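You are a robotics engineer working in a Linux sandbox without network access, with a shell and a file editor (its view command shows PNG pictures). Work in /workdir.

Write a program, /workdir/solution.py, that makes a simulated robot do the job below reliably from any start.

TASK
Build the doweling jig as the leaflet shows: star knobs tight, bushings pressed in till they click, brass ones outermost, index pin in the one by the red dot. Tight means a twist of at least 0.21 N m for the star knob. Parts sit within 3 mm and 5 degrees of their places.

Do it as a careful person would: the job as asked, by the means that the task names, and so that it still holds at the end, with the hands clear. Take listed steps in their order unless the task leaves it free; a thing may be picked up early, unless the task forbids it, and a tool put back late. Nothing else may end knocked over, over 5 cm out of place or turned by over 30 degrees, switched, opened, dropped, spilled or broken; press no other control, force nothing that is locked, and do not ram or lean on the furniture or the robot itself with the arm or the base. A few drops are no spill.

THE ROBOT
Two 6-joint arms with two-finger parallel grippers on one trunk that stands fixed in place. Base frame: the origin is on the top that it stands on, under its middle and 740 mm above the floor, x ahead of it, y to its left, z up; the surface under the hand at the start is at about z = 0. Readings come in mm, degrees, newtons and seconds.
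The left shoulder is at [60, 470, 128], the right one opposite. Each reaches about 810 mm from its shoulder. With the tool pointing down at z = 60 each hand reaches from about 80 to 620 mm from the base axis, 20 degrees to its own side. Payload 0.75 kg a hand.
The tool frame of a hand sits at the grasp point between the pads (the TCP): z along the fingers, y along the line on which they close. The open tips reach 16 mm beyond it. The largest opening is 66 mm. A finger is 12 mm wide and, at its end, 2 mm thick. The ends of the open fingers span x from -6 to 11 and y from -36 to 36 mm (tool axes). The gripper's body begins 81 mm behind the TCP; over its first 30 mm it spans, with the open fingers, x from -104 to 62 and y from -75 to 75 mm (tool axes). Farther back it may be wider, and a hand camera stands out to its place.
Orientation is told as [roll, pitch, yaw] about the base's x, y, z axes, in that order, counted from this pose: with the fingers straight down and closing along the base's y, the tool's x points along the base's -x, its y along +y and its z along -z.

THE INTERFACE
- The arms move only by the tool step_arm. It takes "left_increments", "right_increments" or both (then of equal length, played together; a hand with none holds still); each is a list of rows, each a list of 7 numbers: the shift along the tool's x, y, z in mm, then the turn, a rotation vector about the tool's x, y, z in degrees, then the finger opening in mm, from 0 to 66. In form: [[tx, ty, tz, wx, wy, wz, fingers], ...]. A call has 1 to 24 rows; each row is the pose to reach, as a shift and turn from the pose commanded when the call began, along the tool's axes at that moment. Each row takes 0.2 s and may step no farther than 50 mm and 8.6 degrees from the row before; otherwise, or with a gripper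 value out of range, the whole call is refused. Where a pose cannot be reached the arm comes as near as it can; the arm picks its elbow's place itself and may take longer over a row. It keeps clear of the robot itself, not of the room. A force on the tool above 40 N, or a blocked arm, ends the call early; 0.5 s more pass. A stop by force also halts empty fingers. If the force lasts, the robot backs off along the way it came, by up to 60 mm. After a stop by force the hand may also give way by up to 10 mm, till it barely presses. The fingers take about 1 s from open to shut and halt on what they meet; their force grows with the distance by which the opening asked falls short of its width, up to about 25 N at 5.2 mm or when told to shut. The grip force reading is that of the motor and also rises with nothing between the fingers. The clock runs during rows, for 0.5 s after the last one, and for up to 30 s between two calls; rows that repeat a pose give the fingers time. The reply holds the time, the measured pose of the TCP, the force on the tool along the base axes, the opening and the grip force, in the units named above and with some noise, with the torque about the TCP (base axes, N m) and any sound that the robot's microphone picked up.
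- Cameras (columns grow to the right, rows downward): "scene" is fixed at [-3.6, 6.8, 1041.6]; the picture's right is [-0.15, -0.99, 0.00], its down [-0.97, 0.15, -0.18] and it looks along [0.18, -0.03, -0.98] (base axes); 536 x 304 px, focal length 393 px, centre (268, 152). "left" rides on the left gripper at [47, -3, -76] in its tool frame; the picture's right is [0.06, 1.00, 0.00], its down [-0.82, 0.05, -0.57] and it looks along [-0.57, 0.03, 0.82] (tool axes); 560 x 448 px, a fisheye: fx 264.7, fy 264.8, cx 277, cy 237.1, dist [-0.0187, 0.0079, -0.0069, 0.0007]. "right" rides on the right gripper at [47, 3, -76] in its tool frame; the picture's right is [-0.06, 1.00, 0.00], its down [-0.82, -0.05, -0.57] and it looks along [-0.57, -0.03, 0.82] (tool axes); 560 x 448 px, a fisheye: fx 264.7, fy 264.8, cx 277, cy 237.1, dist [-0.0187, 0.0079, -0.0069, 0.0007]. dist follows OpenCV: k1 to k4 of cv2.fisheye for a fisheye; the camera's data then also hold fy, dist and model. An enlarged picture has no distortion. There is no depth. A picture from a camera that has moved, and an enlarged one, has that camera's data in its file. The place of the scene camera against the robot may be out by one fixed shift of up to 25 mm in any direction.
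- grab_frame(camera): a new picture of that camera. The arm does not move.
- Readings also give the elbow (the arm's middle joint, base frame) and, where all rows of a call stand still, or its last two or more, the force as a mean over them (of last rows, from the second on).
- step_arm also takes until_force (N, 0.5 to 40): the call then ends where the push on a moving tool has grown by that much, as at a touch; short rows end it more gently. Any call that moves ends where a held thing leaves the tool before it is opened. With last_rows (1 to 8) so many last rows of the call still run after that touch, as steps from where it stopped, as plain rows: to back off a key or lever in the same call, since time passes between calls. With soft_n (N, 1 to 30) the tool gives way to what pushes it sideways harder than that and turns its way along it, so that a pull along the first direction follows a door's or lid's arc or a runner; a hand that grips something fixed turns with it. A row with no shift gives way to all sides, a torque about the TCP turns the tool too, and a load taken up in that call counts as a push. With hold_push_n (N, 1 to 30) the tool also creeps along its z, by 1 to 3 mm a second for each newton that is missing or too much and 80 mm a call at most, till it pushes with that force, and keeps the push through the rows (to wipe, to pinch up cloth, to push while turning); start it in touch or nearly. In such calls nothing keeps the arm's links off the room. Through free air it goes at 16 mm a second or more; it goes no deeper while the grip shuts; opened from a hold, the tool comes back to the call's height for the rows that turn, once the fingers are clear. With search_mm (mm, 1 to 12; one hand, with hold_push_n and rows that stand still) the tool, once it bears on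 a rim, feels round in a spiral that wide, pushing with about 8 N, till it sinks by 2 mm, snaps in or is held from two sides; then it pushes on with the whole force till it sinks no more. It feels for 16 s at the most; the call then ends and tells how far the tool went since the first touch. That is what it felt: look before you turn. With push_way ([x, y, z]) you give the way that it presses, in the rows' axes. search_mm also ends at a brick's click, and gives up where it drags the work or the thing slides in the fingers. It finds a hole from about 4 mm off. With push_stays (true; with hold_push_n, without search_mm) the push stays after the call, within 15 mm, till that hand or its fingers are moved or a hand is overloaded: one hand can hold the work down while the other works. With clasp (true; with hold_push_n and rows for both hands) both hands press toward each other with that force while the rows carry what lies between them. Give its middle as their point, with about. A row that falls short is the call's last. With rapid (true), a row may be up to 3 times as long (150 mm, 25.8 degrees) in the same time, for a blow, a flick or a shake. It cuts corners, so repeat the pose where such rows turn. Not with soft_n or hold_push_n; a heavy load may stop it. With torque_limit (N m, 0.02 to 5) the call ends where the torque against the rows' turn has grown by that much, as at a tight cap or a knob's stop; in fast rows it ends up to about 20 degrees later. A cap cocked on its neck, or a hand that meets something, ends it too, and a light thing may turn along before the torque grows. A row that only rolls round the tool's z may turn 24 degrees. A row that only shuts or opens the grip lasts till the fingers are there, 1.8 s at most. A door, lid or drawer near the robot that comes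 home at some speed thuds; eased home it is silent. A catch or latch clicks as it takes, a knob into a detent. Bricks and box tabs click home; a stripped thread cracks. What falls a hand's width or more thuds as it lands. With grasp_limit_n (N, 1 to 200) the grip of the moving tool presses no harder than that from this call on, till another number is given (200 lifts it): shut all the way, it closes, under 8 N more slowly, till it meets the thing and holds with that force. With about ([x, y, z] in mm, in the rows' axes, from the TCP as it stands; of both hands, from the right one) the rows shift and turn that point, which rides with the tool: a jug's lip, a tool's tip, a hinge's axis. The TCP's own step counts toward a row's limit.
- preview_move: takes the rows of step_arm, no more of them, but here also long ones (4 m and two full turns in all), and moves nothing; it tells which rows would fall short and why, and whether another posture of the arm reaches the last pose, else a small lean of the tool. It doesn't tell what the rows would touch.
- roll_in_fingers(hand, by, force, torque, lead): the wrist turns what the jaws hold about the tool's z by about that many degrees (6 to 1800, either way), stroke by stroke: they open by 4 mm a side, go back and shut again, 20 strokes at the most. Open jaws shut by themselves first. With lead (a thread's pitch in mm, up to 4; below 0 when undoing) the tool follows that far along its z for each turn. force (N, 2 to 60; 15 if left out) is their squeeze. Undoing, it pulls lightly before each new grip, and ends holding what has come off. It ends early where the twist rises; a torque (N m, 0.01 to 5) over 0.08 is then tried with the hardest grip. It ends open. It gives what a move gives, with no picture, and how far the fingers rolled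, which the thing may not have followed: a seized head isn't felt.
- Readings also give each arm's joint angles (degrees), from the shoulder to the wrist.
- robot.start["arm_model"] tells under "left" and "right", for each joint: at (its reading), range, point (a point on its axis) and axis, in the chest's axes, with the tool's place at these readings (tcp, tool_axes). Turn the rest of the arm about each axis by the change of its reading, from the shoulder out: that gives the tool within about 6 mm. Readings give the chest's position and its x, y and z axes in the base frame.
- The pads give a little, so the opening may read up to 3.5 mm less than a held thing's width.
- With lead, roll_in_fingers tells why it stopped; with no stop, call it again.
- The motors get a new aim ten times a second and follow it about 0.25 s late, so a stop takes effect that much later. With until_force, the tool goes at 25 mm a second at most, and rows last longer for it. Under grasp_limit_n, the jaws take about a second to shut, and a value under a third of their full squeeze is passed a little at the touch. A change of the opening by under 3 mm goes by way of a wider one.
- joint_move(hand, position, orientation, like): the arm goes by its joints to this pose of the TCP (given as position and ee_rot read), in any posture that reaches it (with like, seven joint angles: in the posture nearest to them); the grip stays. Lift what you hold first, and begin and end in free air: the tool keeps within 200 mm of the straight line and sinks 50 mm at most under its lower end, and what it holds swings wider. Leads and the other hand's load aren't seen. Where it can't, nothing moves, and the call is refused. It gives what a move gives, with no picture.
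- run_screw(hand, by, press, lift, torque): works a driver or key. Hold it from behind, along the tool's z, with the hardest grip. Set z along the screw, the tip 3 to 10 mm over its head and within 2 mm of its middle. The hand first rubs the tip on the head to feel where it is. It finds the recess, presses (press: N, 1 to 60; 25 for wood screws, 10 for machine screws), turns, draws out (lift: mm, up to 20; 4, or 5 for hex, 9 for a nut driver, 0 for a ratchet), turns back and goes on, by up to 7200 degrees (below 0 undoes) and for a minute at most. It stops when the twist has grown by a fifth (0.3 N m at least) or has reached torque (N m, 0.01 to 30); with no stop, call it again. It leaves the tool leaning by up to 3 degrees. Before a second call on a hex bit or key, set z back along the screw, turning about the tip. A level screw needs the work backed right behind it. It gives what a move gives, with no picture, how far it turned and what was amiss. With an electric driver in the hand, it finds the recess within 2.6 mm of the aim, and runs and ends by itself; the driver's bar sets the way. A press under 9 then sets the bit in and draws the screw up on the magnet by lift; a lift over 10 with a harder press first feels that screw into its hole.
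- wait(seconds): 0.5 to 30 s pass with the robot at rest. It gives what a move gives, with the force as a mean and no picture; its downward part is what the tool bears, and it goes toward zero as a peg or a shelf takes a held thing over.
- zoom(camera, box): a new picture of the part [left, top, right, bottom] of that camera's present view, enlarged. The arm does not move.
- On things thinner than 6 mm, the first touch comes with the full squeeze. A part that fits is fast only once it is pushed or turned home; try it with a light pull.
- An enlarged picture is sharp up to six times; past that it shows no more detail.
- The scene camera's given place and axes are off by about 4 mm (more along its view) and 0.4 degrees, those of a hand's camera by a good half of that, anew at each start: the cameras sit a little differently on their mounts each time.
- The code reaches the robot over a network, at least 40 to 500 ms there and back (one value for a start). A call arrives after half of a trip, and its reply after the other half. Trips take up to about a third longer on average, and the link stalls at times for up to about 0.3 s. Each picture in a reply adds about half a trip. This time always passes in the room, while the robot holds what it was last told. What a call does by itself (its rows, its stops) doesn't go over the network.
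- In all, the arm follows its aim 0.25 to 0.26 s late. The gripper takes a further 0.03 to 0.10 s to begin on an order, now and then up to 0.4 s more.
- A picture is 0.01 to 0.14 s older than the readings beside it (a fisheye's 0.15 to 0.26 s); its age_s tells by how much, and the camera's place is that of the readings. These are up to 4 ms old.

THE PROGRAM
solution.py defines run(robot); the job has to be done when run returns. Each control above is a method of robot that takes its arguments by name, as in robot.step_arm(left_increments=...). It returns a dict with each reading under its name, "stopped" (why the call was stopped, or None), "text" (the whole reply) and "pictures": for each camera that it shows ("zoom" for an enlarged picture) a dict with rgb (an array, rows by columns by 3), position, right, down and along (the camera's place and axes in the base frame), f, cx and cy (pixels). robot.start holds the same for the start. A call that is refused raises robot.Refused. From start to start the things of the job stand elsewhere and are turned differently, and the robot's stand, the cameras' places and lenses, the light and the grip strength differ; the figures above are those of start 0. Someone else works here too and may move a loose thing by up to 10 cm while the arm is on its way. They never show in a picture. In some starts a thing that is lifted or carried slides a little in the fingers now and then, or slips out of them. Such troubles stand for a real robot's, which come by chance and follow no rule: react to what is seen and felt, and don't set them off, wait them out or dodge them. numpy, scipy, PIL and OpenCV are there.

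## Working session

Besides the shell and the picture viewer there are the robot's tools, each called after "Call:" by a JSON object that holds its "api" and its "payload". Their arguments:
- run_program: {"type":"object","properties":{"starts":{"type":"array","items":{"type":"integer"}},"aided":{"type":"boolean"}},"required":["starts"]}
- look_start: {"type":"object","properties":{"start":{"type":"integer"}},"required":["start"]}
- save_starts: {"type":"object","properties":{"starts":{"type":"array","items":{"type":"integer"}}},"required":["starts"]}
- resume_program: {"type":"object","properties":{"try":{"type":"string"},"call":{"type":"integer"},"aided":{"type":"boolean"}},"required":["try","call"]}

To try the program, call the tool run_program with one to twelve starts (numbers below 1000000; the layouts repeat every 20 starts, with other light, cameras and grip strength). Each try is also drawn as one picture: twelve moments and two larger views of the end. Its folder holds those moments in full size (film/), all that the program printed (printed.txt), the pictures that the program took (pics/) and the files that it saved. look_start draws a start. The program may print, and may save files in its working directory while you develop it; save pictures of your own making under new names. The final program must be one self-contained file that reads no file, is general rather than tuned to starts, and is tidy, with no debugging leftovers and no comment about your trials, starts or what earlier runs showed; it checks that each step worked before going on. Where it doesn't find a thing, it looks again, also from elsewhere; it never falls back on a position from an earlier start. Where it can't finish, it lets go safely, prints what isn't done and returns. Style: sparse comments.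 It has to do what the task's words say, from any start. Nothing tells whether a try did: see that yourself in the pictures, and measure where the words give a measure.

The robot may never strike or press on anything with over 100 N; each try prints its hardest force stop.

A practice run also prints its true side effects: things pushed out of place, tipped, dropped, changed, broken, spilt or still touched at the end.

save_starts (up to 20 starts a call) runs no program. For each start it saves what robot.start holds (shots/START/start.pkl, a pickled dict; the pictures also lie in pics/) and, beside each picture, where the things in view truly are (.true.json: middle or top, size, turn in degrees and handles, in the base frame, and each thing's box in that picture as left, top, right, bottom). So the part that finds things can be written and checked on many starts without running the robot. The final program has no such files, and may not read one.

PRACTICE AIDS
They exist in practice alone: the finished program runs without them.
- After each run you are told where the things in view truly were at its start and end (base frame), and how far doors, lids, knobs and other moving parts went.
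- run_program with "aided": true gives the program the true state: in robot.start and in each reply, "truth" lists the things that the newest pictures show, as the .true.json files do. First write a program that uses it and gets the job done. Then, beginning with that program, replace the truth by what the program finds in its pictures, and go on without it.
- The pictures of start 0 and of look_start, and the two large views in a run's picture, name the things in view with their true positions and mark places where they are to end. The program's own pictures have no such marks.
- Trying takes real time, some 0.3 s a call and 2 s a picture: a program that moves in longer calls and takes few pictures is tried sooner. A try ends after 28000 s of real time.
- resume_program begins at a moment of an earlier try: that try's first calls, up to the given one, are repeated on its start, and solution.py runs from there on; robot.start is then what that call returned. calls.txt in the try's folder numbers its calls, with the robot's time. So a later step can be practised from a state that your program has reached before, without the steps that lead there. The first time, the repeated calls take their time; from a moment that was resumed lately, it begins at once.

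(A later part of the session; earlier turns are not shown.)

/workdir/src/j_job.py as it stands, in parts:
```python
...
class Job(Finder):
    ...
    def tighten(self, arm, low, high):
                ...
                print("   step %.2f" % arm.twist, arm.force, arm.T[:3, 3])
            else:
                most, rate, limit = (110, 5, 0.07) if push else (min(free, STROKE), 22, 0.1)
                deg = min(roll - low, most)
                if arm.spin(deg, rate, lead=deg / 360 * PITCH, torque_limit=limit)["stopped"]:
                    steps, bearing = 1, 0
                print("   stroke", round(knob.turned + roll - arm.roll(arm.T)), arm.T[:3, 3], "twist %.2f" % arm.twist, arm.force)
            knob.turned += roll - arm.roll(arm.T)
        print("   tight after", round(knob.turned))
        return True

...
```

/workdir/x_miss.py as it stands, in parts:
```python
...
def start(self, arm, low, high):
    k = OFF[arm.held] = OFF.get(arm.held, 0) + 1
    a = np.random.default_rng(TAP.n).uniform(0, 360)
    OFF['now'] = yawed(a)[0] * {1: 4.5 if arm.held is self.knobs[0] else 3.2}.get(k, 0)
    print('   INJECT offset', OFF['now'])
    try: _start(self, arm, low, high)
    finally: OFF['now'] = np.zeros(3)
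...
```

Call:
{"api": "run_program", "payload": {"starts": [189,190,191,192,194,195,196,197], "aided": true}}

```text
start 189: the program ran to its end; ended at 590 s after 297 calls; force stops 0; side effects: none; picture: runs/033_start189/film.png
truly, at the start (base frame, mm): beech jig fence middle [309.0, -6.0, 26.0], turned 117.0 degrees; drilled jig plate middle [311.0, 420.0, 12.0], turned -11.0 degrees; index pin middle [398.0, -273.0, 29.0], turned -86.0 degrees; thick washer middle [190.0, 305.0, 24.0], turned -90.0 degrees; thick washer middle [190.0, 255.0, 24.0], turned -90.0 degrees; brass drill bushing middle [391.0, -173.0, 35.0], turned -86.0 degrees; steel drill bushing middle [340.0, -177.0, 35.0], turned -86.0 degrees; steel drill bushing middle [350.0, -327.0, 35.0], turned -86.0 degrees; steel drill bushing middle [395.0, -223.0, 35.0], turned -86.0 degrees; steel drill bushing middle [347.0, -277.0, 35.0], turned -86.0 degrees; brass drill bushing middle [343.0, -227.0, 35.0], turned -86.0 degrees; star knob middle [181.0, -64.0, 12.0], turned -101.0 degrees; star knob middle [84.0, -204.0, 12.0], turned 21.0 degrees; leaflet middle [518.0, 97.0, 133.0], turned -89.0 degrees; bushing block middle [371.0, -250.0, 18.0], turned -86.0 degrees
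truly, at the end (base frame, mm): beech jig fence middle [234.0, 33.0, 26.0], turned 159.0 degrees; drilled jig plate middle [229.0, 23.0, 36.0], turned -21.0 degrees; index pin middle [398.0, -273.0, 29.0], turned -86.0 degrees; thick washer middle [133.0, 72.0, 44.0], turned -122.0 degrees; thick washer middle [334.0, -6.0, 44.0], turned -90.0 degrees; brass drill bushing middle [391.0, -173.0, 35.0], turned -86.0 degrees; steel drill bushing middle [340.0, -177.0, 35.0], turned -86.0 degrees; steel drill bushing middle [350.0, -327.0, 35.0], turned -86.0 degrees; steel drill bushing middle [395.0, -223.0, 35.0], turned -86.0 degrees; steel drill bushing middle [347.0, -277.0, 35.0], turned -86.0 degrees; brass drill bushing middle [343.0, -227.0, 35.0], turned -86.0 degrees; star knob middle [133.0, 73.0, 58.0], turned 173.0 degrees; star knob middle [334.0, -6.0, 58.0], turned -151.0 degrees; bushing block middle [371.0, -250.0, 18.0], turned -86.0 degrees; small primed panel middle [339.0, 750.0, 78.0], turned -90.0 degrees; small primed panel middle [270.0, 750.0, 78.0], turned -90.0 degrees
#66 Trying again: the left arm stopped in row 9 (left hand): the held thing left the tool; the commanded pose is now the measured one.
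#158 Trying again: the star knob has slid in the fingers.
#243 Trying again: the star knob did not take the thread.
#296 Stopped: dev stop. Not done: steel bushing, steel bushing, steel bushing, steel bushing, brass bushing, brass bushing, index pin.
#297 sim 590 s real 932 s cpu 40 s

start 190: the program ran to its end; ended at 668 s after 327 calls; force stops 0; side effects: none; picture: runs/033_start190/film.png
truly, at the start (base frame, mm): beech jig fence middle [323.0, 127.0, 26.0], turned -89.0 degrees; drilled jig plate middle [211.0, 274.0, 16.0], turned -90.0 degrees; index pin middle [415.0, -318.0, 24.0], turned 146.0 degrees; thick washer middle [140.0, 255.0, 24.0], turned -90.0 degrees; thick washer middle [140.0, 205.0, 24.0], turned -90.0 degrees; brass drill bushing middle [234.0, -152.0, 35.0], turned -63.0 degrees; steel drill bushing middle [188.0, -175.0, 35.0], turned -63.0 degrees; steel drill bushing middle [257.0, -309.0, 35.0], turned -63.0 degrees; steel drill bushing middle [257.0, -196.0, 35.0], turned -63.0 degrees; steel drill bushing middle [234.0, -264.0, 35.0], turned -63.0 degrees; brass drill bushing middle [211.0, -220.0, 35.0], turned -63.0 degrees; star knob middle [54.0, -155.0, 12.0], turned -175.0 degrees; star knob middle [96.0, -251.0, 12.0], turned -13.0 degrees; leaflet middle [475.0, 103.0, 133.0], turned -92.0 degrees; bushing block middle [245.0, -230.0, 18.0], turned -63.0 degrees
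truly, at the end (base frame, mm): beech jig fence middle [206.0, -47.0, 26.0], turned -160.0 degrees; drilled jig plate middle [211.0, -58.0, 36.0], turned 20.0 degrees; index pin middle [415.0, -318.0, 24.0], turned 146.0 degrees; thick washer middle [105.0, -84.0, 44.0], turned -107.0 degrees; thick washer middle [308.0, -11.0, 44.0], turned -93.0 degrees; brass drill bushing middle [234.0, -152.0, 35.0], turned -63.0 degrees; steel drill bushing middle [188.0, -175.0, 35.0], turned -63.0 degrees; steel drill bushing middle [257.0, -309.0, 35.0], turned -63.0 degrees; steel drill bushing middle [257.0, -196.0, 35.0], turned -63.0 degrees; steel drill bushing middle [234.0, -264.0, 35.0], turned -63.0 degrees; brass drill bushing middle [211.0, -220.0, 35.0], turned -63.0 degrees; star knob middle [105.0, -84.0, 58.0], turned -96.0 degrees; star knob middle [308.0, -11.0, 58.0], turned -150.0 degrees; bushing block middle [245.0, -230.0, 18.0], turned -63.0 degrees; small primed panel middle [289.0, 700.0, 78.0], turned -90.0 degrees; small primed panel middle [220.0, 700.0, 78.0], turned -90.0 degrees
#158 Trying again: the star knob did not take the thread.
#254 Trying again: the star knob did not take the thread.
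#326 Stopped: dev stop. Not done: steel bushing, steel bushing, steel bushing, steel bushing, brass bushing, brass bushing, index pin.
#327 sim 668 s real 1048 s cpu 36 s

start 191: the program ran to its end; ended at 654 s after 290 calls; force stops 0; side effects: none; picture: runs/033_start191/film.png
truly, at the start (base frame, mm): beech jig fence middle [298.0, 149.0, 26.0], turned -179.0 degrees; drilled jig plate middle [319.0, 326.0, 16.0], turned -89.0 degrees; index pin middle [410.0, -148.0, 24.0], turned 26.0 degrees; thick washer middle [240.0, 305.0, 24.0], turned -90.0 degrees; thick washer middle [240.0, 255.0, 24.0], turned -90.0 degrees; brass drill bushing middle [343.0, -158.0, 35.0], turned -87.0 degrees; steel drill bushing middle [291.0, -161.0, 35.0], turned -87.0 degrees; steel drill bushing middle [299.0, -311.0, 35.0], turned -87.0 degrees; steel drill bushing middle [345.0, -208.0, 35.0], turned -87.0 degrees; steel drill bushing middle [296.0, -261.0, 35.0], turned -87.0 degrees; brass drill bushing middle [293.0, -211.0, 35.0], turned -87.0 degrees; star knob middle [185.0, -51.0, 12.0], turned -146.0 degrees; star knob middle [122.0, -124.0, 12.0], turned 168.0 degrees; bushing block middle [321.0, -234.0, 18.0], turned -87.0 degrees; leaflet middle [583.0, 135.0, 133.0], turned -80.0 degrees
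truly, at the end (base frame, mm): beech jig fence middle [249.0, 30.0, 26.0], turned 162.0 degrees; drilled jig plate middle [246.0, 20.0, 36.0], turned -18.0 degrees; index pin middle [410.0, -148.0, 24.0], turned 26.0 degrees; thick washer middle [146.0, 63.0, 44.0], turned -123.0 degrees; thick washer middle [352.0, -3.0, 44.0], turned -147.0 degrees; brass drill bushing middle [343.0, -158.0, 35.0], turned -87.0 degrees; steel drill bushing middle [291.0, -161.0, 35.0], turned -87.0 degrees; steel drill bushing middle [299.0, -311.0, 35.0], turned -87.0 degrees; steel drill bushing middle [345.0, -208.0, 35.0], turned -87.0 degrees; steel drill bushing middle [296.0, -261.0, 35.0], turned -87.0 degrees; brass drill bushing middle [293.0, -211.0, 35.0], turned -87.0 degrees; star knob middle [352.0, -3.0, 58.0], turned 94.0 degrees; star knob middle [146.0, 64.0, 58.0], turned 55.0 degrees; bushing block middle [321.0, -234.0, 18.0], turned -87.0 degrees; leaflet middle [583.0, 135.0, 133.0], turned -80.0 degrees
#183 Trying again: the star knob did not take the thread.
#289 Stopped: dev stop. Not done: steel bushing, steel bushing, steel bushing, steel bushing, brass bushing, brass bushing, index pin.
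#290 sim 654 s real 1031 s cpu 48 s

start 192: the program ran to its end; ended at 718 s after 328 calls; force stops 0; side effects: none; picture: runs/033_start192/film.png
truly, at the start (base frame, mm): beech jig fence middle [246.0, 57.0, 26.0], turned -87.0 degrees; drilled jig plate middle [357.0, 307.0, 16.0], turned -86.0 degrees; index pin middle [407.0, -295.0, 24.0], turned 108.0 degrees; thick washer middle [240.0, 305.0, 24.0], turned -90.0 degrees; thick washer middle [240.0, 255.0, 24.0], turned -90.0 degrees; brass drill bushing middle [323.0, -181.0, 35.0], turned -81.0 degrees; steel drill bushing middle [272.0, -189.0, 35.0], turned -81.0 degrees; steel drill bushing middle [294.0, -337.0, 35.0], turned -81.0 degrees; steel drill bushing middle [331.0, -231.0, 35.0], turned -81.0 degrees; steel drill bushing middle [287.0, -288.0, 35.0], turned -81.0 degrees; brass drill bushing middle [279.0, -238.0, 35.0], turned -81.0 degrees; star knob middle [202.0, -248.0, 12.0], turned 129.0 degrees; star knob middle [127.0, -293.0, 12.0], turned 125.0 degrees; bushing block middle [309.0, -259.0, 18.0], turned -81.0 degrees; leaflet middle [578.0, 45.0, 133.0], turned -101.0 degrees
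truly, at the end (base frame, mm): beech jig fence middle [256.0, 32.0, 26.0], turned -20.0 degrees; drilled jig plate middle [252.0, 21.0, 36.0], turned -20.0 degrees; index pin middle [407.0, -295.0, 24.0], turned 108.0 degrees; thick washer middle [155.0, 70.0, 44.0], turned -127.0 degrees; thick washer middle [357.0, -6.0, 44.0], turned -1.0 degrees; brass drill bushing middle [323.0, -181.0, 35.0], turned -81.0 degrees; steel drill bushing middle [272.0, -189.0, 35.0], turned -81.0 degrees; steel drill bushing middle [294.0, -337.0, 35.0], turned -81.0 degrees; steel drill bushing middle [331.0, -231.0, 35.0], turned -81.0 degrees; steel drill bushing middle [287.0, -288.0, 35.0], turned -81.0 degrees; brass drill bushing middle [279.0, -238.0, 35.0], turned -81.0 degrees; star knob middle [358.0, -5.0, 58.0], turned -29.0 degrees; star knob middle [155.0, 70.0, 58.0], turned -114.0 degrees; bushing block middle [309.0, -259.0, 18.0], turned -81.0 degrees; small primed panel middle [320.0, 750.0, 78.0], turned -90.0 degrees; small primed panel middle [389.0, 750.0, 78.0], turned -90.0 degrees
#212 Trying again: the star knob did not take the thread.
#326 Stopped: dev stop. Not done: steel bushing, steel bushing, steel bushing, steel bushing, brass bushing, brass bushing, index pin.
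#328 sim 718 s real 1130 s cpu 50 s

start 194: the program ran to its end; ended at 738 s after 357 calls; force stops 0; side effects: none; picture: runs/033_start194/film.png
truly, at the start (base frame, mm): beech jig fence middle [285.0, 96.0, 26.0], turned 117.0 degrees; drilled jig plate middle [329.0, 435.0, 14.0], turned 92.0 degrees; index pin middle [465.0, -167.0, 24.0], turned 69.0 degrees; thick washer middle [240.0, 305.0, 24.0], turned -90.0 degrees; thick washer middle [240.0, 255.0, 24.0], turned -90.0 degrees; brass drill bushing middle [346.0, -159.0, 35.0], turned -100.0 degrees; steel drill bushing middle [295.0, -150.0, 35.0], turned -100.0 degrees; steel drill bushing middle [268.0, -297.0, 35.0], turned -100.0 degrees; steel drill bushing middle [337.0, -208.0, 35.0], turned -100.0 degrees; steel drill bushing middle [277.0, -248.0, 35.0], turned -100.0 degrees; brass drill bushing middle [286.0, -199.0, 35.0], turned -100.0 degrees; star knob middle [120.0, -40.0, 12.0], turned 91.0 degrees; star knob middle [125.0, -166.0, 12.0], turned 11.0 degrees; bushing block middle [307.0, -228.0, 18.0], turned -100.0 degrees; leaflet middle [562.0, 117.0, 133.0], turned -77.0 degrees
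truly, at the end (base frame, mm): beech jig fence middle [221.0, 20.0, 26.0], turned 159.0 degrees; drilled jig plate middle [217.0, 10.0, 36.0], turned -21.0 degrees; index pin middle [465.0, -167.0, 24.0], turned 69.0 degrees; thick washer middle [121.0, 60.0, 44.0], turned -126.0 degrees; thick washer middle [322.0, -18.0, 44.0], turned -111.0 degrees; brass drill bushing middle [346.0, -159.0, 35.0], turned -100.0 degrees; steel drill bushing middle [295.0, -150.0, 35.0], turned -100.0 degrees; steel drill bushing middle [268.0, -297.0, 35.0], turned -100.0 degrees; steel drill bushing middle [337.0, -208.0, 35.0], turned -100.0 degrees; steel drill bushing middle [277.0, -248.0, 35.0], turned -100.0 degrees; brass drill bushing middle [286.0, -199.0, 35.0], turned -100.0 degrees; star knob middle [120.0, 60.0, 58.0], turned -98.0 degrees; star knob middle [322.0, -19.0, 58.0], turned -90.0 degrees; bushing block middle [307.0, -228.0, 18.0], turned -100.0 degrees; small primed panel middle [320.0, 750.0, 78.0], turned -90.0 degrees; leaflet middle [562.0, 117.0, 133.0], turned -77.0 degrees
#203 Trying again: the star knob did not take the thread.
#209 Trying again: the star knob has slid in the fingers.
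#292 Trying again: the star knob did not take the thread.
#356 Stopped: dev stop. Not done: steel bushing, steel bushing, steel bushing, steel bushing, brass bushing, brass bushing, index pin.
#357 sim 738 s real 1136 s cpu 61 s

start 195: the program ran to its end; ended at 600 s after 294 calls; force stops 0; side effects: none; picture: runs/033_start195/film.png
truly, at the start (base frame, mm): beech jig fence middle [261.0, -92.0, 26.0], turned -174.0 degrees; drilled jig plate middle [358.0, 317.0, 11.0], turned -102.0 degrees; index pin middle [473.0, -265.0, 24.0], turned 172.0 degrees; thick washer middle [190.0, 305.0, 24.0], turned -90.0 degrees; thick washer middle [190.0, 255.0, 24.0], turned -90.0 degrees; brass drill bushing middle [296.0, -185.0, 35.0], turned -90.0 degrees; steel drill bushing middle [244.0, -185.0, 35.0], turned -90.0 degrees; steel drill bushing middle [244.0, -335.0, 35.0], turned -90.0 degrees; steel drill bushing middle [296.0, -235.0, 35.0], turned -90.0 degrees; steel drill bushing middle [244.0, -285.0, 35.0], turned -90.0 degrees; brass drill bushing middle [244.0, -235.0, 35.0], turned -90.0 degrees; star knob middle [-8.0, -112.0, 12.0], turned -62.0 degrees; star knob middle [148.0, -269.0, 12.0], turned -78.0 degrees; bushing block middle [270.0, -260.0, 18.0], turned -90.0 degrees; leaflet middle [555.0, 44.0, 133.0], turned -92.0 degrees
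truly, at the end (base frame, mm): beech jig fence middle [238.0, 27.0, 26.0], turned 160.0 degrees; drilled jig plate middle [235.0, 17.0, 36.0], turned -20.0 degrees; index pin middle [473.0, -265.0, 24.0], turned 172.0 degrees; thick washer middle [137.0, 65.0, 44.0], turned -102.0 degrees; thick washer middle [339.0, -10.0, 44.0], turned -93.0 degrees; brass drill bushing middle [296.0, -185.0, 35.0], turned -90.0 degrees; steel drill bushing middle [244.0, -185.0, 35.0], turned -90.0 degrees; steel drill bushing middle [244.0, -335.0, 35.0], turned -90.0 degrees; steel drill bushing middle [296.0, -235.0, 35.0], turned -90.0 degrees; steel drill bushing middle [244.0, -285.0, 35.0], turned -90.0 degrees; brass drill bushing middle [244.0, -235.0, 35.0], turned -90.0 degrees; star knob middle [340.0, -10.0, 58.0], turned 151.0 degrees; star knob middle [137.0, 64.0, 58.0], turned 173.0 degrees; bushing block middle [270.0, -260.0, 18.0], turned -90.0 degrees; small primed panel middle [340.0, 750.0, 78.0], turned -90.0 degrees; small primed panel middle [270.0, 750.0, 78.0], turned -90.0 degrees
#167 Trying again: the star knob did not take the thread.
#238 Trying again: the star knob did not take the thread.
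#293 Stopped: dev stop. Not done: steel bushing, steel bushing, steel bushing, steel bushing, brass bushing, brass bushing, index pin.
#294 sim 600 s real 978 s cpu 38 s

start 196: the program ran to its end; ended at 531 s after 260 calls; force stops 0; side effects: none; picture: runs/033_start196/film.png
truly, at the start (base frame, mm): beech jig fence middle [278.0, 85.0, 26.0], turned 126.0 degrees; drilled jig plate middle [47.0, 191.0, 6.0], turned -92.0 degrees; index pin middle [338.0, -204.0, 29.0], turned -82.0 degrees; thick washer middle [190.0, 305.0, 24.0], turned -90.0 degrees; thick washer middle [190.0, 255.0, 24.0], turned -90.0 degrees; brass drill bushing middle [325.0, -105.0, 35.0], turned -82.0 degrees; steel drill bushing middle [273.0, -112.0, 35.0], turned -82.0 degrees; steel drill bushing middle [293.0, -261.0, 35.0], turned -82.0 degrees; steel drill bushing middle [332.0, -155.0, 35.0], turned -82.0 degrees; steel drill bushing middle [287.0, -211.0, 35.0], turned -82.0 degrees; brass drill bushing middle [280.0, -162.0, 35.0], turned -82.0 degrees; star knob middle [172.0, -85.0, 12.0], turned 114.0 degrees; star knob middle [124.0, -192.0, 12.0], turned 22.0 degrees; bushing block middle [309.0, -183.0, 18.0], turned -82.0 degrees; leaflet middle [523.0, 20.0, 133.0], turned -99.0 degrees
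truly, at the end (base frame, mm): beech jig fence middle [191.0, 10.0, 26.0], turned 169.0 degrees; drilled jig plate middle [193.0, 21.0, 36.0], turned 170.0 degrees; index pin middle [338.0, -204.0, 29.0], turned -82.0 degrees; thick washer middle [297.0, -9.0, 44.0], turned -86.0 degrees; thick washer middle [85.0, 31.0, 44.0], turned -92.0 degrees; brass drill bushing middle [325.0, -105.0, 35.0], turned -82.0 degrees; steel drill bushing middle [273.0, -112.0, 35.0], turned -82.0 degrees; steel drill bushing middle [293.0, -261.0, 35.0], turned -82.0 degrees; steel drill bushing middle [332.0, -155.0, 35.0], turned -82.0 degrees; steel drill bushing middle [287.0, -211.0, 35.0], turned -82.0 degrees; brass drill bushing middle [280.0, -162.0, 35.0], turned -82.0 degrees; star knob middle [85.0, 30.0, 61.0], turned 111.0 degrees; star knob middle [124.0, -192.0, 12.0], turned 22.0 degrees; bushing block middle [309.0, -183.0, 18.0], turned -82.0 degrees; small primed panel middle [339.0, 750.0, 78.0], turned -90.0 degrees; small primed panel middle [270.0, 750.0, 78.0], turned -90.0 degrees
#150 Trying again: the star knob did not take the thread.
#199 Trying again: the fingers have lost the star knob.
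#206 Trying again: the plate is not where it was.
#214 Trying again: the star knob lies otherwise than it seemed.
#222 Trying again: there is no room to turn the knob.
#233 Trying again: there is no room to turn the knob.
#245 Trying again: there is no room to turn the knob.
#255 Stopped: there is no room to turn the knob. Not done: star knob, star knob, steel bushing, steel bushing, steel bushing, steel bushing, brass bushing, brass bushing, index pin.
#260 sim 531 s real 783 s cpu 38 s

start 197: the program ran to its end; ended at 620 s after 292 calls; force stops 0; side effects: none; picture: runs/033_start197/film.png
truly, at the start (base frame, mm): beech jig fence middle [292.0, -57.0, 26.0], turned 95.0 degrees; drilled jig plate middle [189.0, 336.0, 14.0], turned -10.0 degrees; index pin middle [380.0, -347.0, 24.0], turned -96.0 degrees; thick washer middle [190.0, 255.0, 24.0], turned -90.0 degrees; thick washer middle [190.0, 205.0, 24.0], turned -90.0 degrees; brass drill bushing middle [268.0, -249.0, 35.0], turned -83.0 degrees; steel drill bushing middle [217.0, -255.0, 35.0], turned -83.0 degrees; steel drill bushing middle [234.0, -404.0, 35.0], turned -83.0 degrees; steel drill bushing middle [274.0, -299.0, 35.0], turned -83.0 degrees; steel drill bushing middle [228.0, -355.0, 35.0], turned -83.0 degrees; brass drill bushing middle [222.0, -305.0, 35.0], turned -83.0 degrees; star knob middle [190.0, -63.0, 12.0], turned -126.0 degrees; star knob middle [86.0, -274.0, 12.0], turned 118.0 degrees; bushing block middle [251.0, -327.0, 18.0], turned -83.0 degrees; small primed panel middle [339.0, 700.0, 78.0], turned -90.0 degrees; small primed panel middle [270.0, 700.0, 78.0], turned -90.0 degrees
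truly, at the end (base frame, mm): beech jig fence middle [243.0, 34.0, 26.0], turned 160.0 degrees; drilled jig plate middle [240.0, 24.0, 36.0], turned -20.0 degrees; index pin middle [380.0, -347.0, 24.0], turned -96.0 degrees; thick washer middle [142.0, 72.0, 44.0], turned -103.0 degrees; thick washer middle [345.0, -3.0, 44.0], turned -89.0 degrees; brass drill bushing middle [268.0, -249.0, 35.0], turned -83.0 degrees; steel drill bushing middle [217.0, -255.0, 35.0], turned -83.0 degrees; steel drill bushing middle [234.0, -404.0, 35.0], turned -83.0 degrees; steel drill bushing middle [274.0, -299.0, 35.0], turned -83.0 degrees; steel drill bushing middle [228.0, -355.0, 35.0], turned -83.0 degrees; brass drill bushing middle [222.0, -305.0, 35.0], turned -83.0 degrees; star knob middle [345.0, -3.0, 58.0], turned 89.0 degrees; star knob middle [142.0, 71.0, 58.0], turned 174.0 degrees; bushing block middle [251.0, -327.0, 18.0], turned -83.0 degrees; small primed panel middle [339.0, 700.0, 78.0], turned -90.0 degrees; small primed panel middle [270.0, 700.0, 78.0], turned -90.0 degrees
#84 Trying again: the plate has slid in the fingers.
#158 Trying again: the star knob did not take the thread.
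#217 Trying again: the star knob sits badly in the fingers.
#290 Stopped: dev stop. Not done: steel bushing, steel bushing, steel bushing, steel bushing, brass bushing, brass bushing, index pin.
#292 sim 620 s real 1026 s cpu 39 s
```

```bash
cd /workdir; for d in runs/033_*; do echo "$d $(grep -a "pull \|INJECT\|tight after\|TRUE" $d/detail.txt | sed -E 's/   pull ([0-9.]+) rose /P\1:/; s/ stayed /\//; s/   tight after /T/; s/   INJECT offset /\n   I/; s/   TRUE pulled (True|False) \(\[[-0-9., ]*\], ([-0-9.]+), ([0-9]+)\).*/\1 y\2 tilt\3/' | tr '\n' ' ' | sed 's/   I/\n   I/g')"; done; sed -n '/== step 5/,$p' runs/033_start196/detail.txt | grep -v trial | cut -c1-160 | head -60; grep -a site runs/033_start196/detail.txt
```

```text
runs/033_start189  
   I[-2.9  3.4  0. ]  
   I[0. 0. 0.] P6.2:0.94/0.70 P6.2:0.96/0.63 True y-20.0 tilt2 T1716  
   I[ 3.2 -0.2  0. ] P7.5:0.77/0.82 P7.5:0.82/0.83 False y-21.0 tilt0  
   I[-0. -0.  0.] P6.7:0.90/0.63 P6.7:0.93/0.67 True y-21.0 tilt2 T1713 
runs/033_start190  
   I[-0.4  4.5  0. ] P9.7:0.54/0.88 P9.7:0.50/0.83 False y21.0 tilt0  
   I[-0.  0.  0.] P8.3:0.98/0.42 P8.3:0.95/0.45 True y20.0 tilt2 T1716  
   I[ 0.6 -3.1  0. ] P7.5:0.83/0.96 P7.5:0.68/0.86 False y19.0 tilt0  
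   I[-0.  0.  0.] P8.1:0.98/0.69 P8.1:0.83/0.60 True y19.0 tilt2 T1711 
runs/033_start191  
   I[-0.9  4.4  0. ] P9.0:0.70/0.87 P9.0:0.65/0.79 False y-19.0 tilt0  
   I[ 0. -0.  0.] P8.7:0.77/0.55 P8.7:0.86/0.62 True y-18.0 tilt2 T1709  
   I[-2.7 -1.7  0. ] P6.2:0.81/0.63 P6.2:0.82/0.70 True y-19.0 tilt2 T1713 
runs/033_start192  
   I[ 4.4 -1.   0. ] P8.0:0.78/0.87 P8.0:0.73/0.83 False y-19.0 tilt0  
   I[ 0. -0.  0.] P7.9:0.95/0.61 P7.9:0.96/0.59 True y-19.0 tilt2 T1714  
   I[0.6 3.1 0. ] P9.5:0.91/0.55 P9.5:0.87/0.55 True y-21.0 tilt2 T1882 
runs/033_start194  
   I[-0.1 -4.5  0. ] P7.4:0.81/0.92 P7.4:0.76/0.90 False y-20.0 tilt0  
   I[0. 0. 0.]  
   I[-0.  0.  0.] P6.4:0.85/0.68 P6.4:0.90/0.65 True y-19.0 tilt2 T1715  
   I[3.2 0.  0. ] P8.3:0.86/0.95 P8.3:0.78/0.86 False y-20.0 tilt0  
   I[-0.  0.  0.] P7.4:0.89/0.81 P7.4:0.85/0.84 True y-21.0 tilt2 T1718 
runs/033_start195  
   I[-4.5 -0.2  0. ] P10.0:0.66/0.86 P10.0:0.68/0.89 False y-20.0 tilt0  
   I[-0. -0.  0.] P6.4:0.91/0.68 P6.4:0.91/0.64 True y-20.0 tilt2 T1712  
   I[2.4 2.1 0. ] P10.7:0.54/0.85 P10.7:0.57/0.86 False y-21.0 tilt0  
   I[-0.  0.  0.] P7.3:0.93/0.55 P7.3:0.96/0.59 True y-20.0 tilt2 T1714 
runs/033_start196  
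   I[4.4 0.9 0. ] P7.7:0.87/0.84 P7.7:0.83/0.93 False y159.0 tilt0  
   I[ 0. -0.  0.] P6.3:0.86/0.76 P6.3:0.83/0.68 True y159.0 tilt2 
runs/033_start197  
   I[-3.6  2.7  0. ] P9.3:0.74/0.93 P9.3:0.74/0.97 False y-20.0 tilt0  
   I[-0.  0.  0.] P7.9:0.93/0.62 P7.9:0.87/0.64 True y-19.0 tilt2 T1716  
   I[-3.2 -0.   0. ] P7.8:0.88/0.65 P7.8:0.86/0.60 True y-20.0 tilt2 T1893 
 == step 5 fit_knob call 125 t 262
  #128 match star knob ok  q0.86 n244 s1 b98 / q0.86 n244 s1 b98 [0.  0.  0.3]
  #134 match star knob ok  q0.87 n241 s0 b73 / q0.86 n241 s0 b72 [ 0.9 -0.2  0.3] grip [ 0.1 -0.1  0.5] tilt 0.6
   INJECT offset [4.4 0.9 0. ]
  #136 match plate ok  q0.99 n113 s4 b27 [1.  1.2 0.5]
  #138 match star knob ok  q0.82 n236 s0 b69 / q0.82 n236 s0 b69 [-0.   0.  -0.1] grip [ 0.1 -0.   0.5] tilt 0.7
  #138 match plate ok  q0.69 n83 s2 b19 [-0.   0.3 -0.1]
  #142 aimed [0.5 0.7 7.8] [ 0.8 -0.1 -0. ] F [-0.1  6.9  0. ] w 28.8
  #143 dipped [ 0.1 -0.3 -0.3] [-0.   0.3  0. ] F [-1.4 -9.   7.3] w 28.8
  #144 match star knob ok  q0.78 n247 s0 b69 / q0.78 n247 s0 b69 [ 0.  -0.   0.1] grip [0.1 0.  0.4] tilt 0.7
   pull 7.7 rose 0.87 stayed 0.84
   pull 7.7 rose 0.83 stayed 0.93
   TRUE pulled False ([235.0, 34.0, 36.0], 159.0, 0) [([137.0, 62.0, 73.0], -47.0, 2)] hand z 80.8 w 29.2
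Trying again: the star knob did not take the thread.
   INJECT offset [ 0. -0.  0.]
  #154 match plate ok  q0.88 n139 s1 b31 / q0.87 n140 s0 b31 [ 0.3  0.6 -0.3]
  #156 match star knob BAD q0.17 n233 s7 b13 / q0.69 n238 s3 b60 [0. 0. 0.] grip [0.1 0.  0.5] tilt 0.6
  #156 match star knob ok  q0.17 n233 s7 b13 / q0.69 n238 s0 b60 [-0.1  0.2  3.5] grip [-0.1 -0.1 -3. ] tilt 3.2
  #156 match plate ok  q0.74 n82 s7 b19 [ 0.6 -0.5 -0.1]
  #159 aimed [0.1 0.6 4.7] [ 0.8 -0.4 -0.2] F [0.5 4.5 1.3] w 28.8
  #160 dipped [-0.2 -0.3 -1.1] [ 0.1 -0.1 -0.2] F [ -2.4 -14.7   6.5] w 28.8
  #161 match star knob ok  q0.70 n254 s3 b64 / q0.69 n253 s0 b62 [-0.2  0.2 -0.1] grip [-0.4 -0.1 -2.9] tilt 3.4
   pull 6.3 rose 0.86 stayed 0.76
   pull 6.3 rose 0.83 stayed 0.68
   TRUE pulled True ([237.0, 35.0, 40.0], 159.0, 2) [([132.0, 63.0, 70.0], -47.0, 2)] hand z 75.3 w 27.5
   regrip [132.4  64.1  68.6] rise 3.6 27.5 idle 0.0 [-0.4 -5.8  1.3]
   stroke 405 [133.3  64.8  68.7] twist 0.07 [0.9 1.8 0.2]
   regrip [132.6  63.7  69.3] rise 2.4 27.8 idle 0.01 [-0.1  0.4  0.2]
   stroke 585 [133.3  63.6  68.8] twist 0.05 [ 1.6 10.9 -0.3]
   regrip [128.2  64.5  69.5] rise 1.6 30.8 idle 0.01 [-1.  -0.3  0. ]
   stroke 765 [132.2  64.   69.5] twist 0.05 [ -2.3 -11.4  -0.1]
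   regrip [129.5  64.3  69.8] rise 0.4 29.8 idle 0.04 [0.5 1.3 0.2]
  #181 step_arm STOP: stopped in row 3 (right hand): the held thing left the tool; the commanded pose is now the measured one
   stroke 802 [135.3  63.8  70. ] twist 0.00 [-0.1  1.4  0.9]
   step 0.03 [ 1.9  5.  15.2] [136.8  64.2  69.2]
   step 0.08 [ 3.7 12.5 18.3] [137.8  63.9  69.2]
   step 0.10 [ 3.5 13.3 17.4] [139.2  63.1  69.2]
   step 0.04 [ 1.  -5.6 14.1] [140.   62.4  69.2]
  #189 step_arm STOP: stopped in row 6 (right hand): the held thing left the tool; the commanded pose is now the measured one
   stroke 897 [137.7  61.8  69.5] twist 0.01 [ 0.6  0.7 -0.2]
   step 0.08 [3.3 2.8 7.7] [138.1  59.1  59.4]
   step 0.12 [ 1.7 -5.7  7. ] [138.3  59.1  59.4]
   step 0.11 [2.1 3.6 9.9] [138.5  59.   59.4]
   step 0.01 [ 2.7  9.4 11.5] [138.6  59.   59.4]
   stroke 945 [137.6  60.3  62.7] twist 0.06 [ 1.1 -0.7 -4.2]
   regrip [132.   63.1  68.8] rise 6.5 0.5 idle 0.0 [ 1.5 12.1 -1.6]
Trying again: the fingers have lost the star knob.
  #206 match plate BAD q0.33 n97 s1 b14 / q0.44 n135 s2 b25 [0. 0. 0.]
Trying again: the plate is not where it was.
  #213 match plate ok  q0.89 n279 s2 b114 [-0.1  0.6  0.3]
  #214 match star knob ok  q0.25 n258 s3 b31 / q0.74 n259 s6 b78 [ 0.6 -0.5 -0.2]
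Trying again: the star knob lies otherwise than it seemed.
  #218 match plate ok  q0.81 n221 s2 b76 / q0.86 n222 s1 b83 [-0.4 -0.4  0.1]
  #219 match star knob ok  q0.66 n249 s3 b55 / q0.65 n249 s1 b54 [0.5 0.2 0.3]
Trying again: there is no room to turn the knob.
  #228 match plate ok  q0.85 n222 s0 b82 / q0.85 n222 s0 b82 [0.  0.1 0.1]
  #229 match star knob ok  q0.66 n249 s3 b57 / q0.65 n249 s2 b56 [ 0.3 -0.3  0.1]
Trying again: there is no room to turn the knob.
  #239 match plate ok  q0.88 n222 s1 b84 [ 0.2 -0.4  0.1]
  #240 match star knob ok  q0.66 n250 s3 b59 / q0.66 n250 s3 b59 [ 0.2 -0.3 -0. ]
   site 8370 [234.  24.] 160 cost 73 low 35 high 113 left 554 right 535
```

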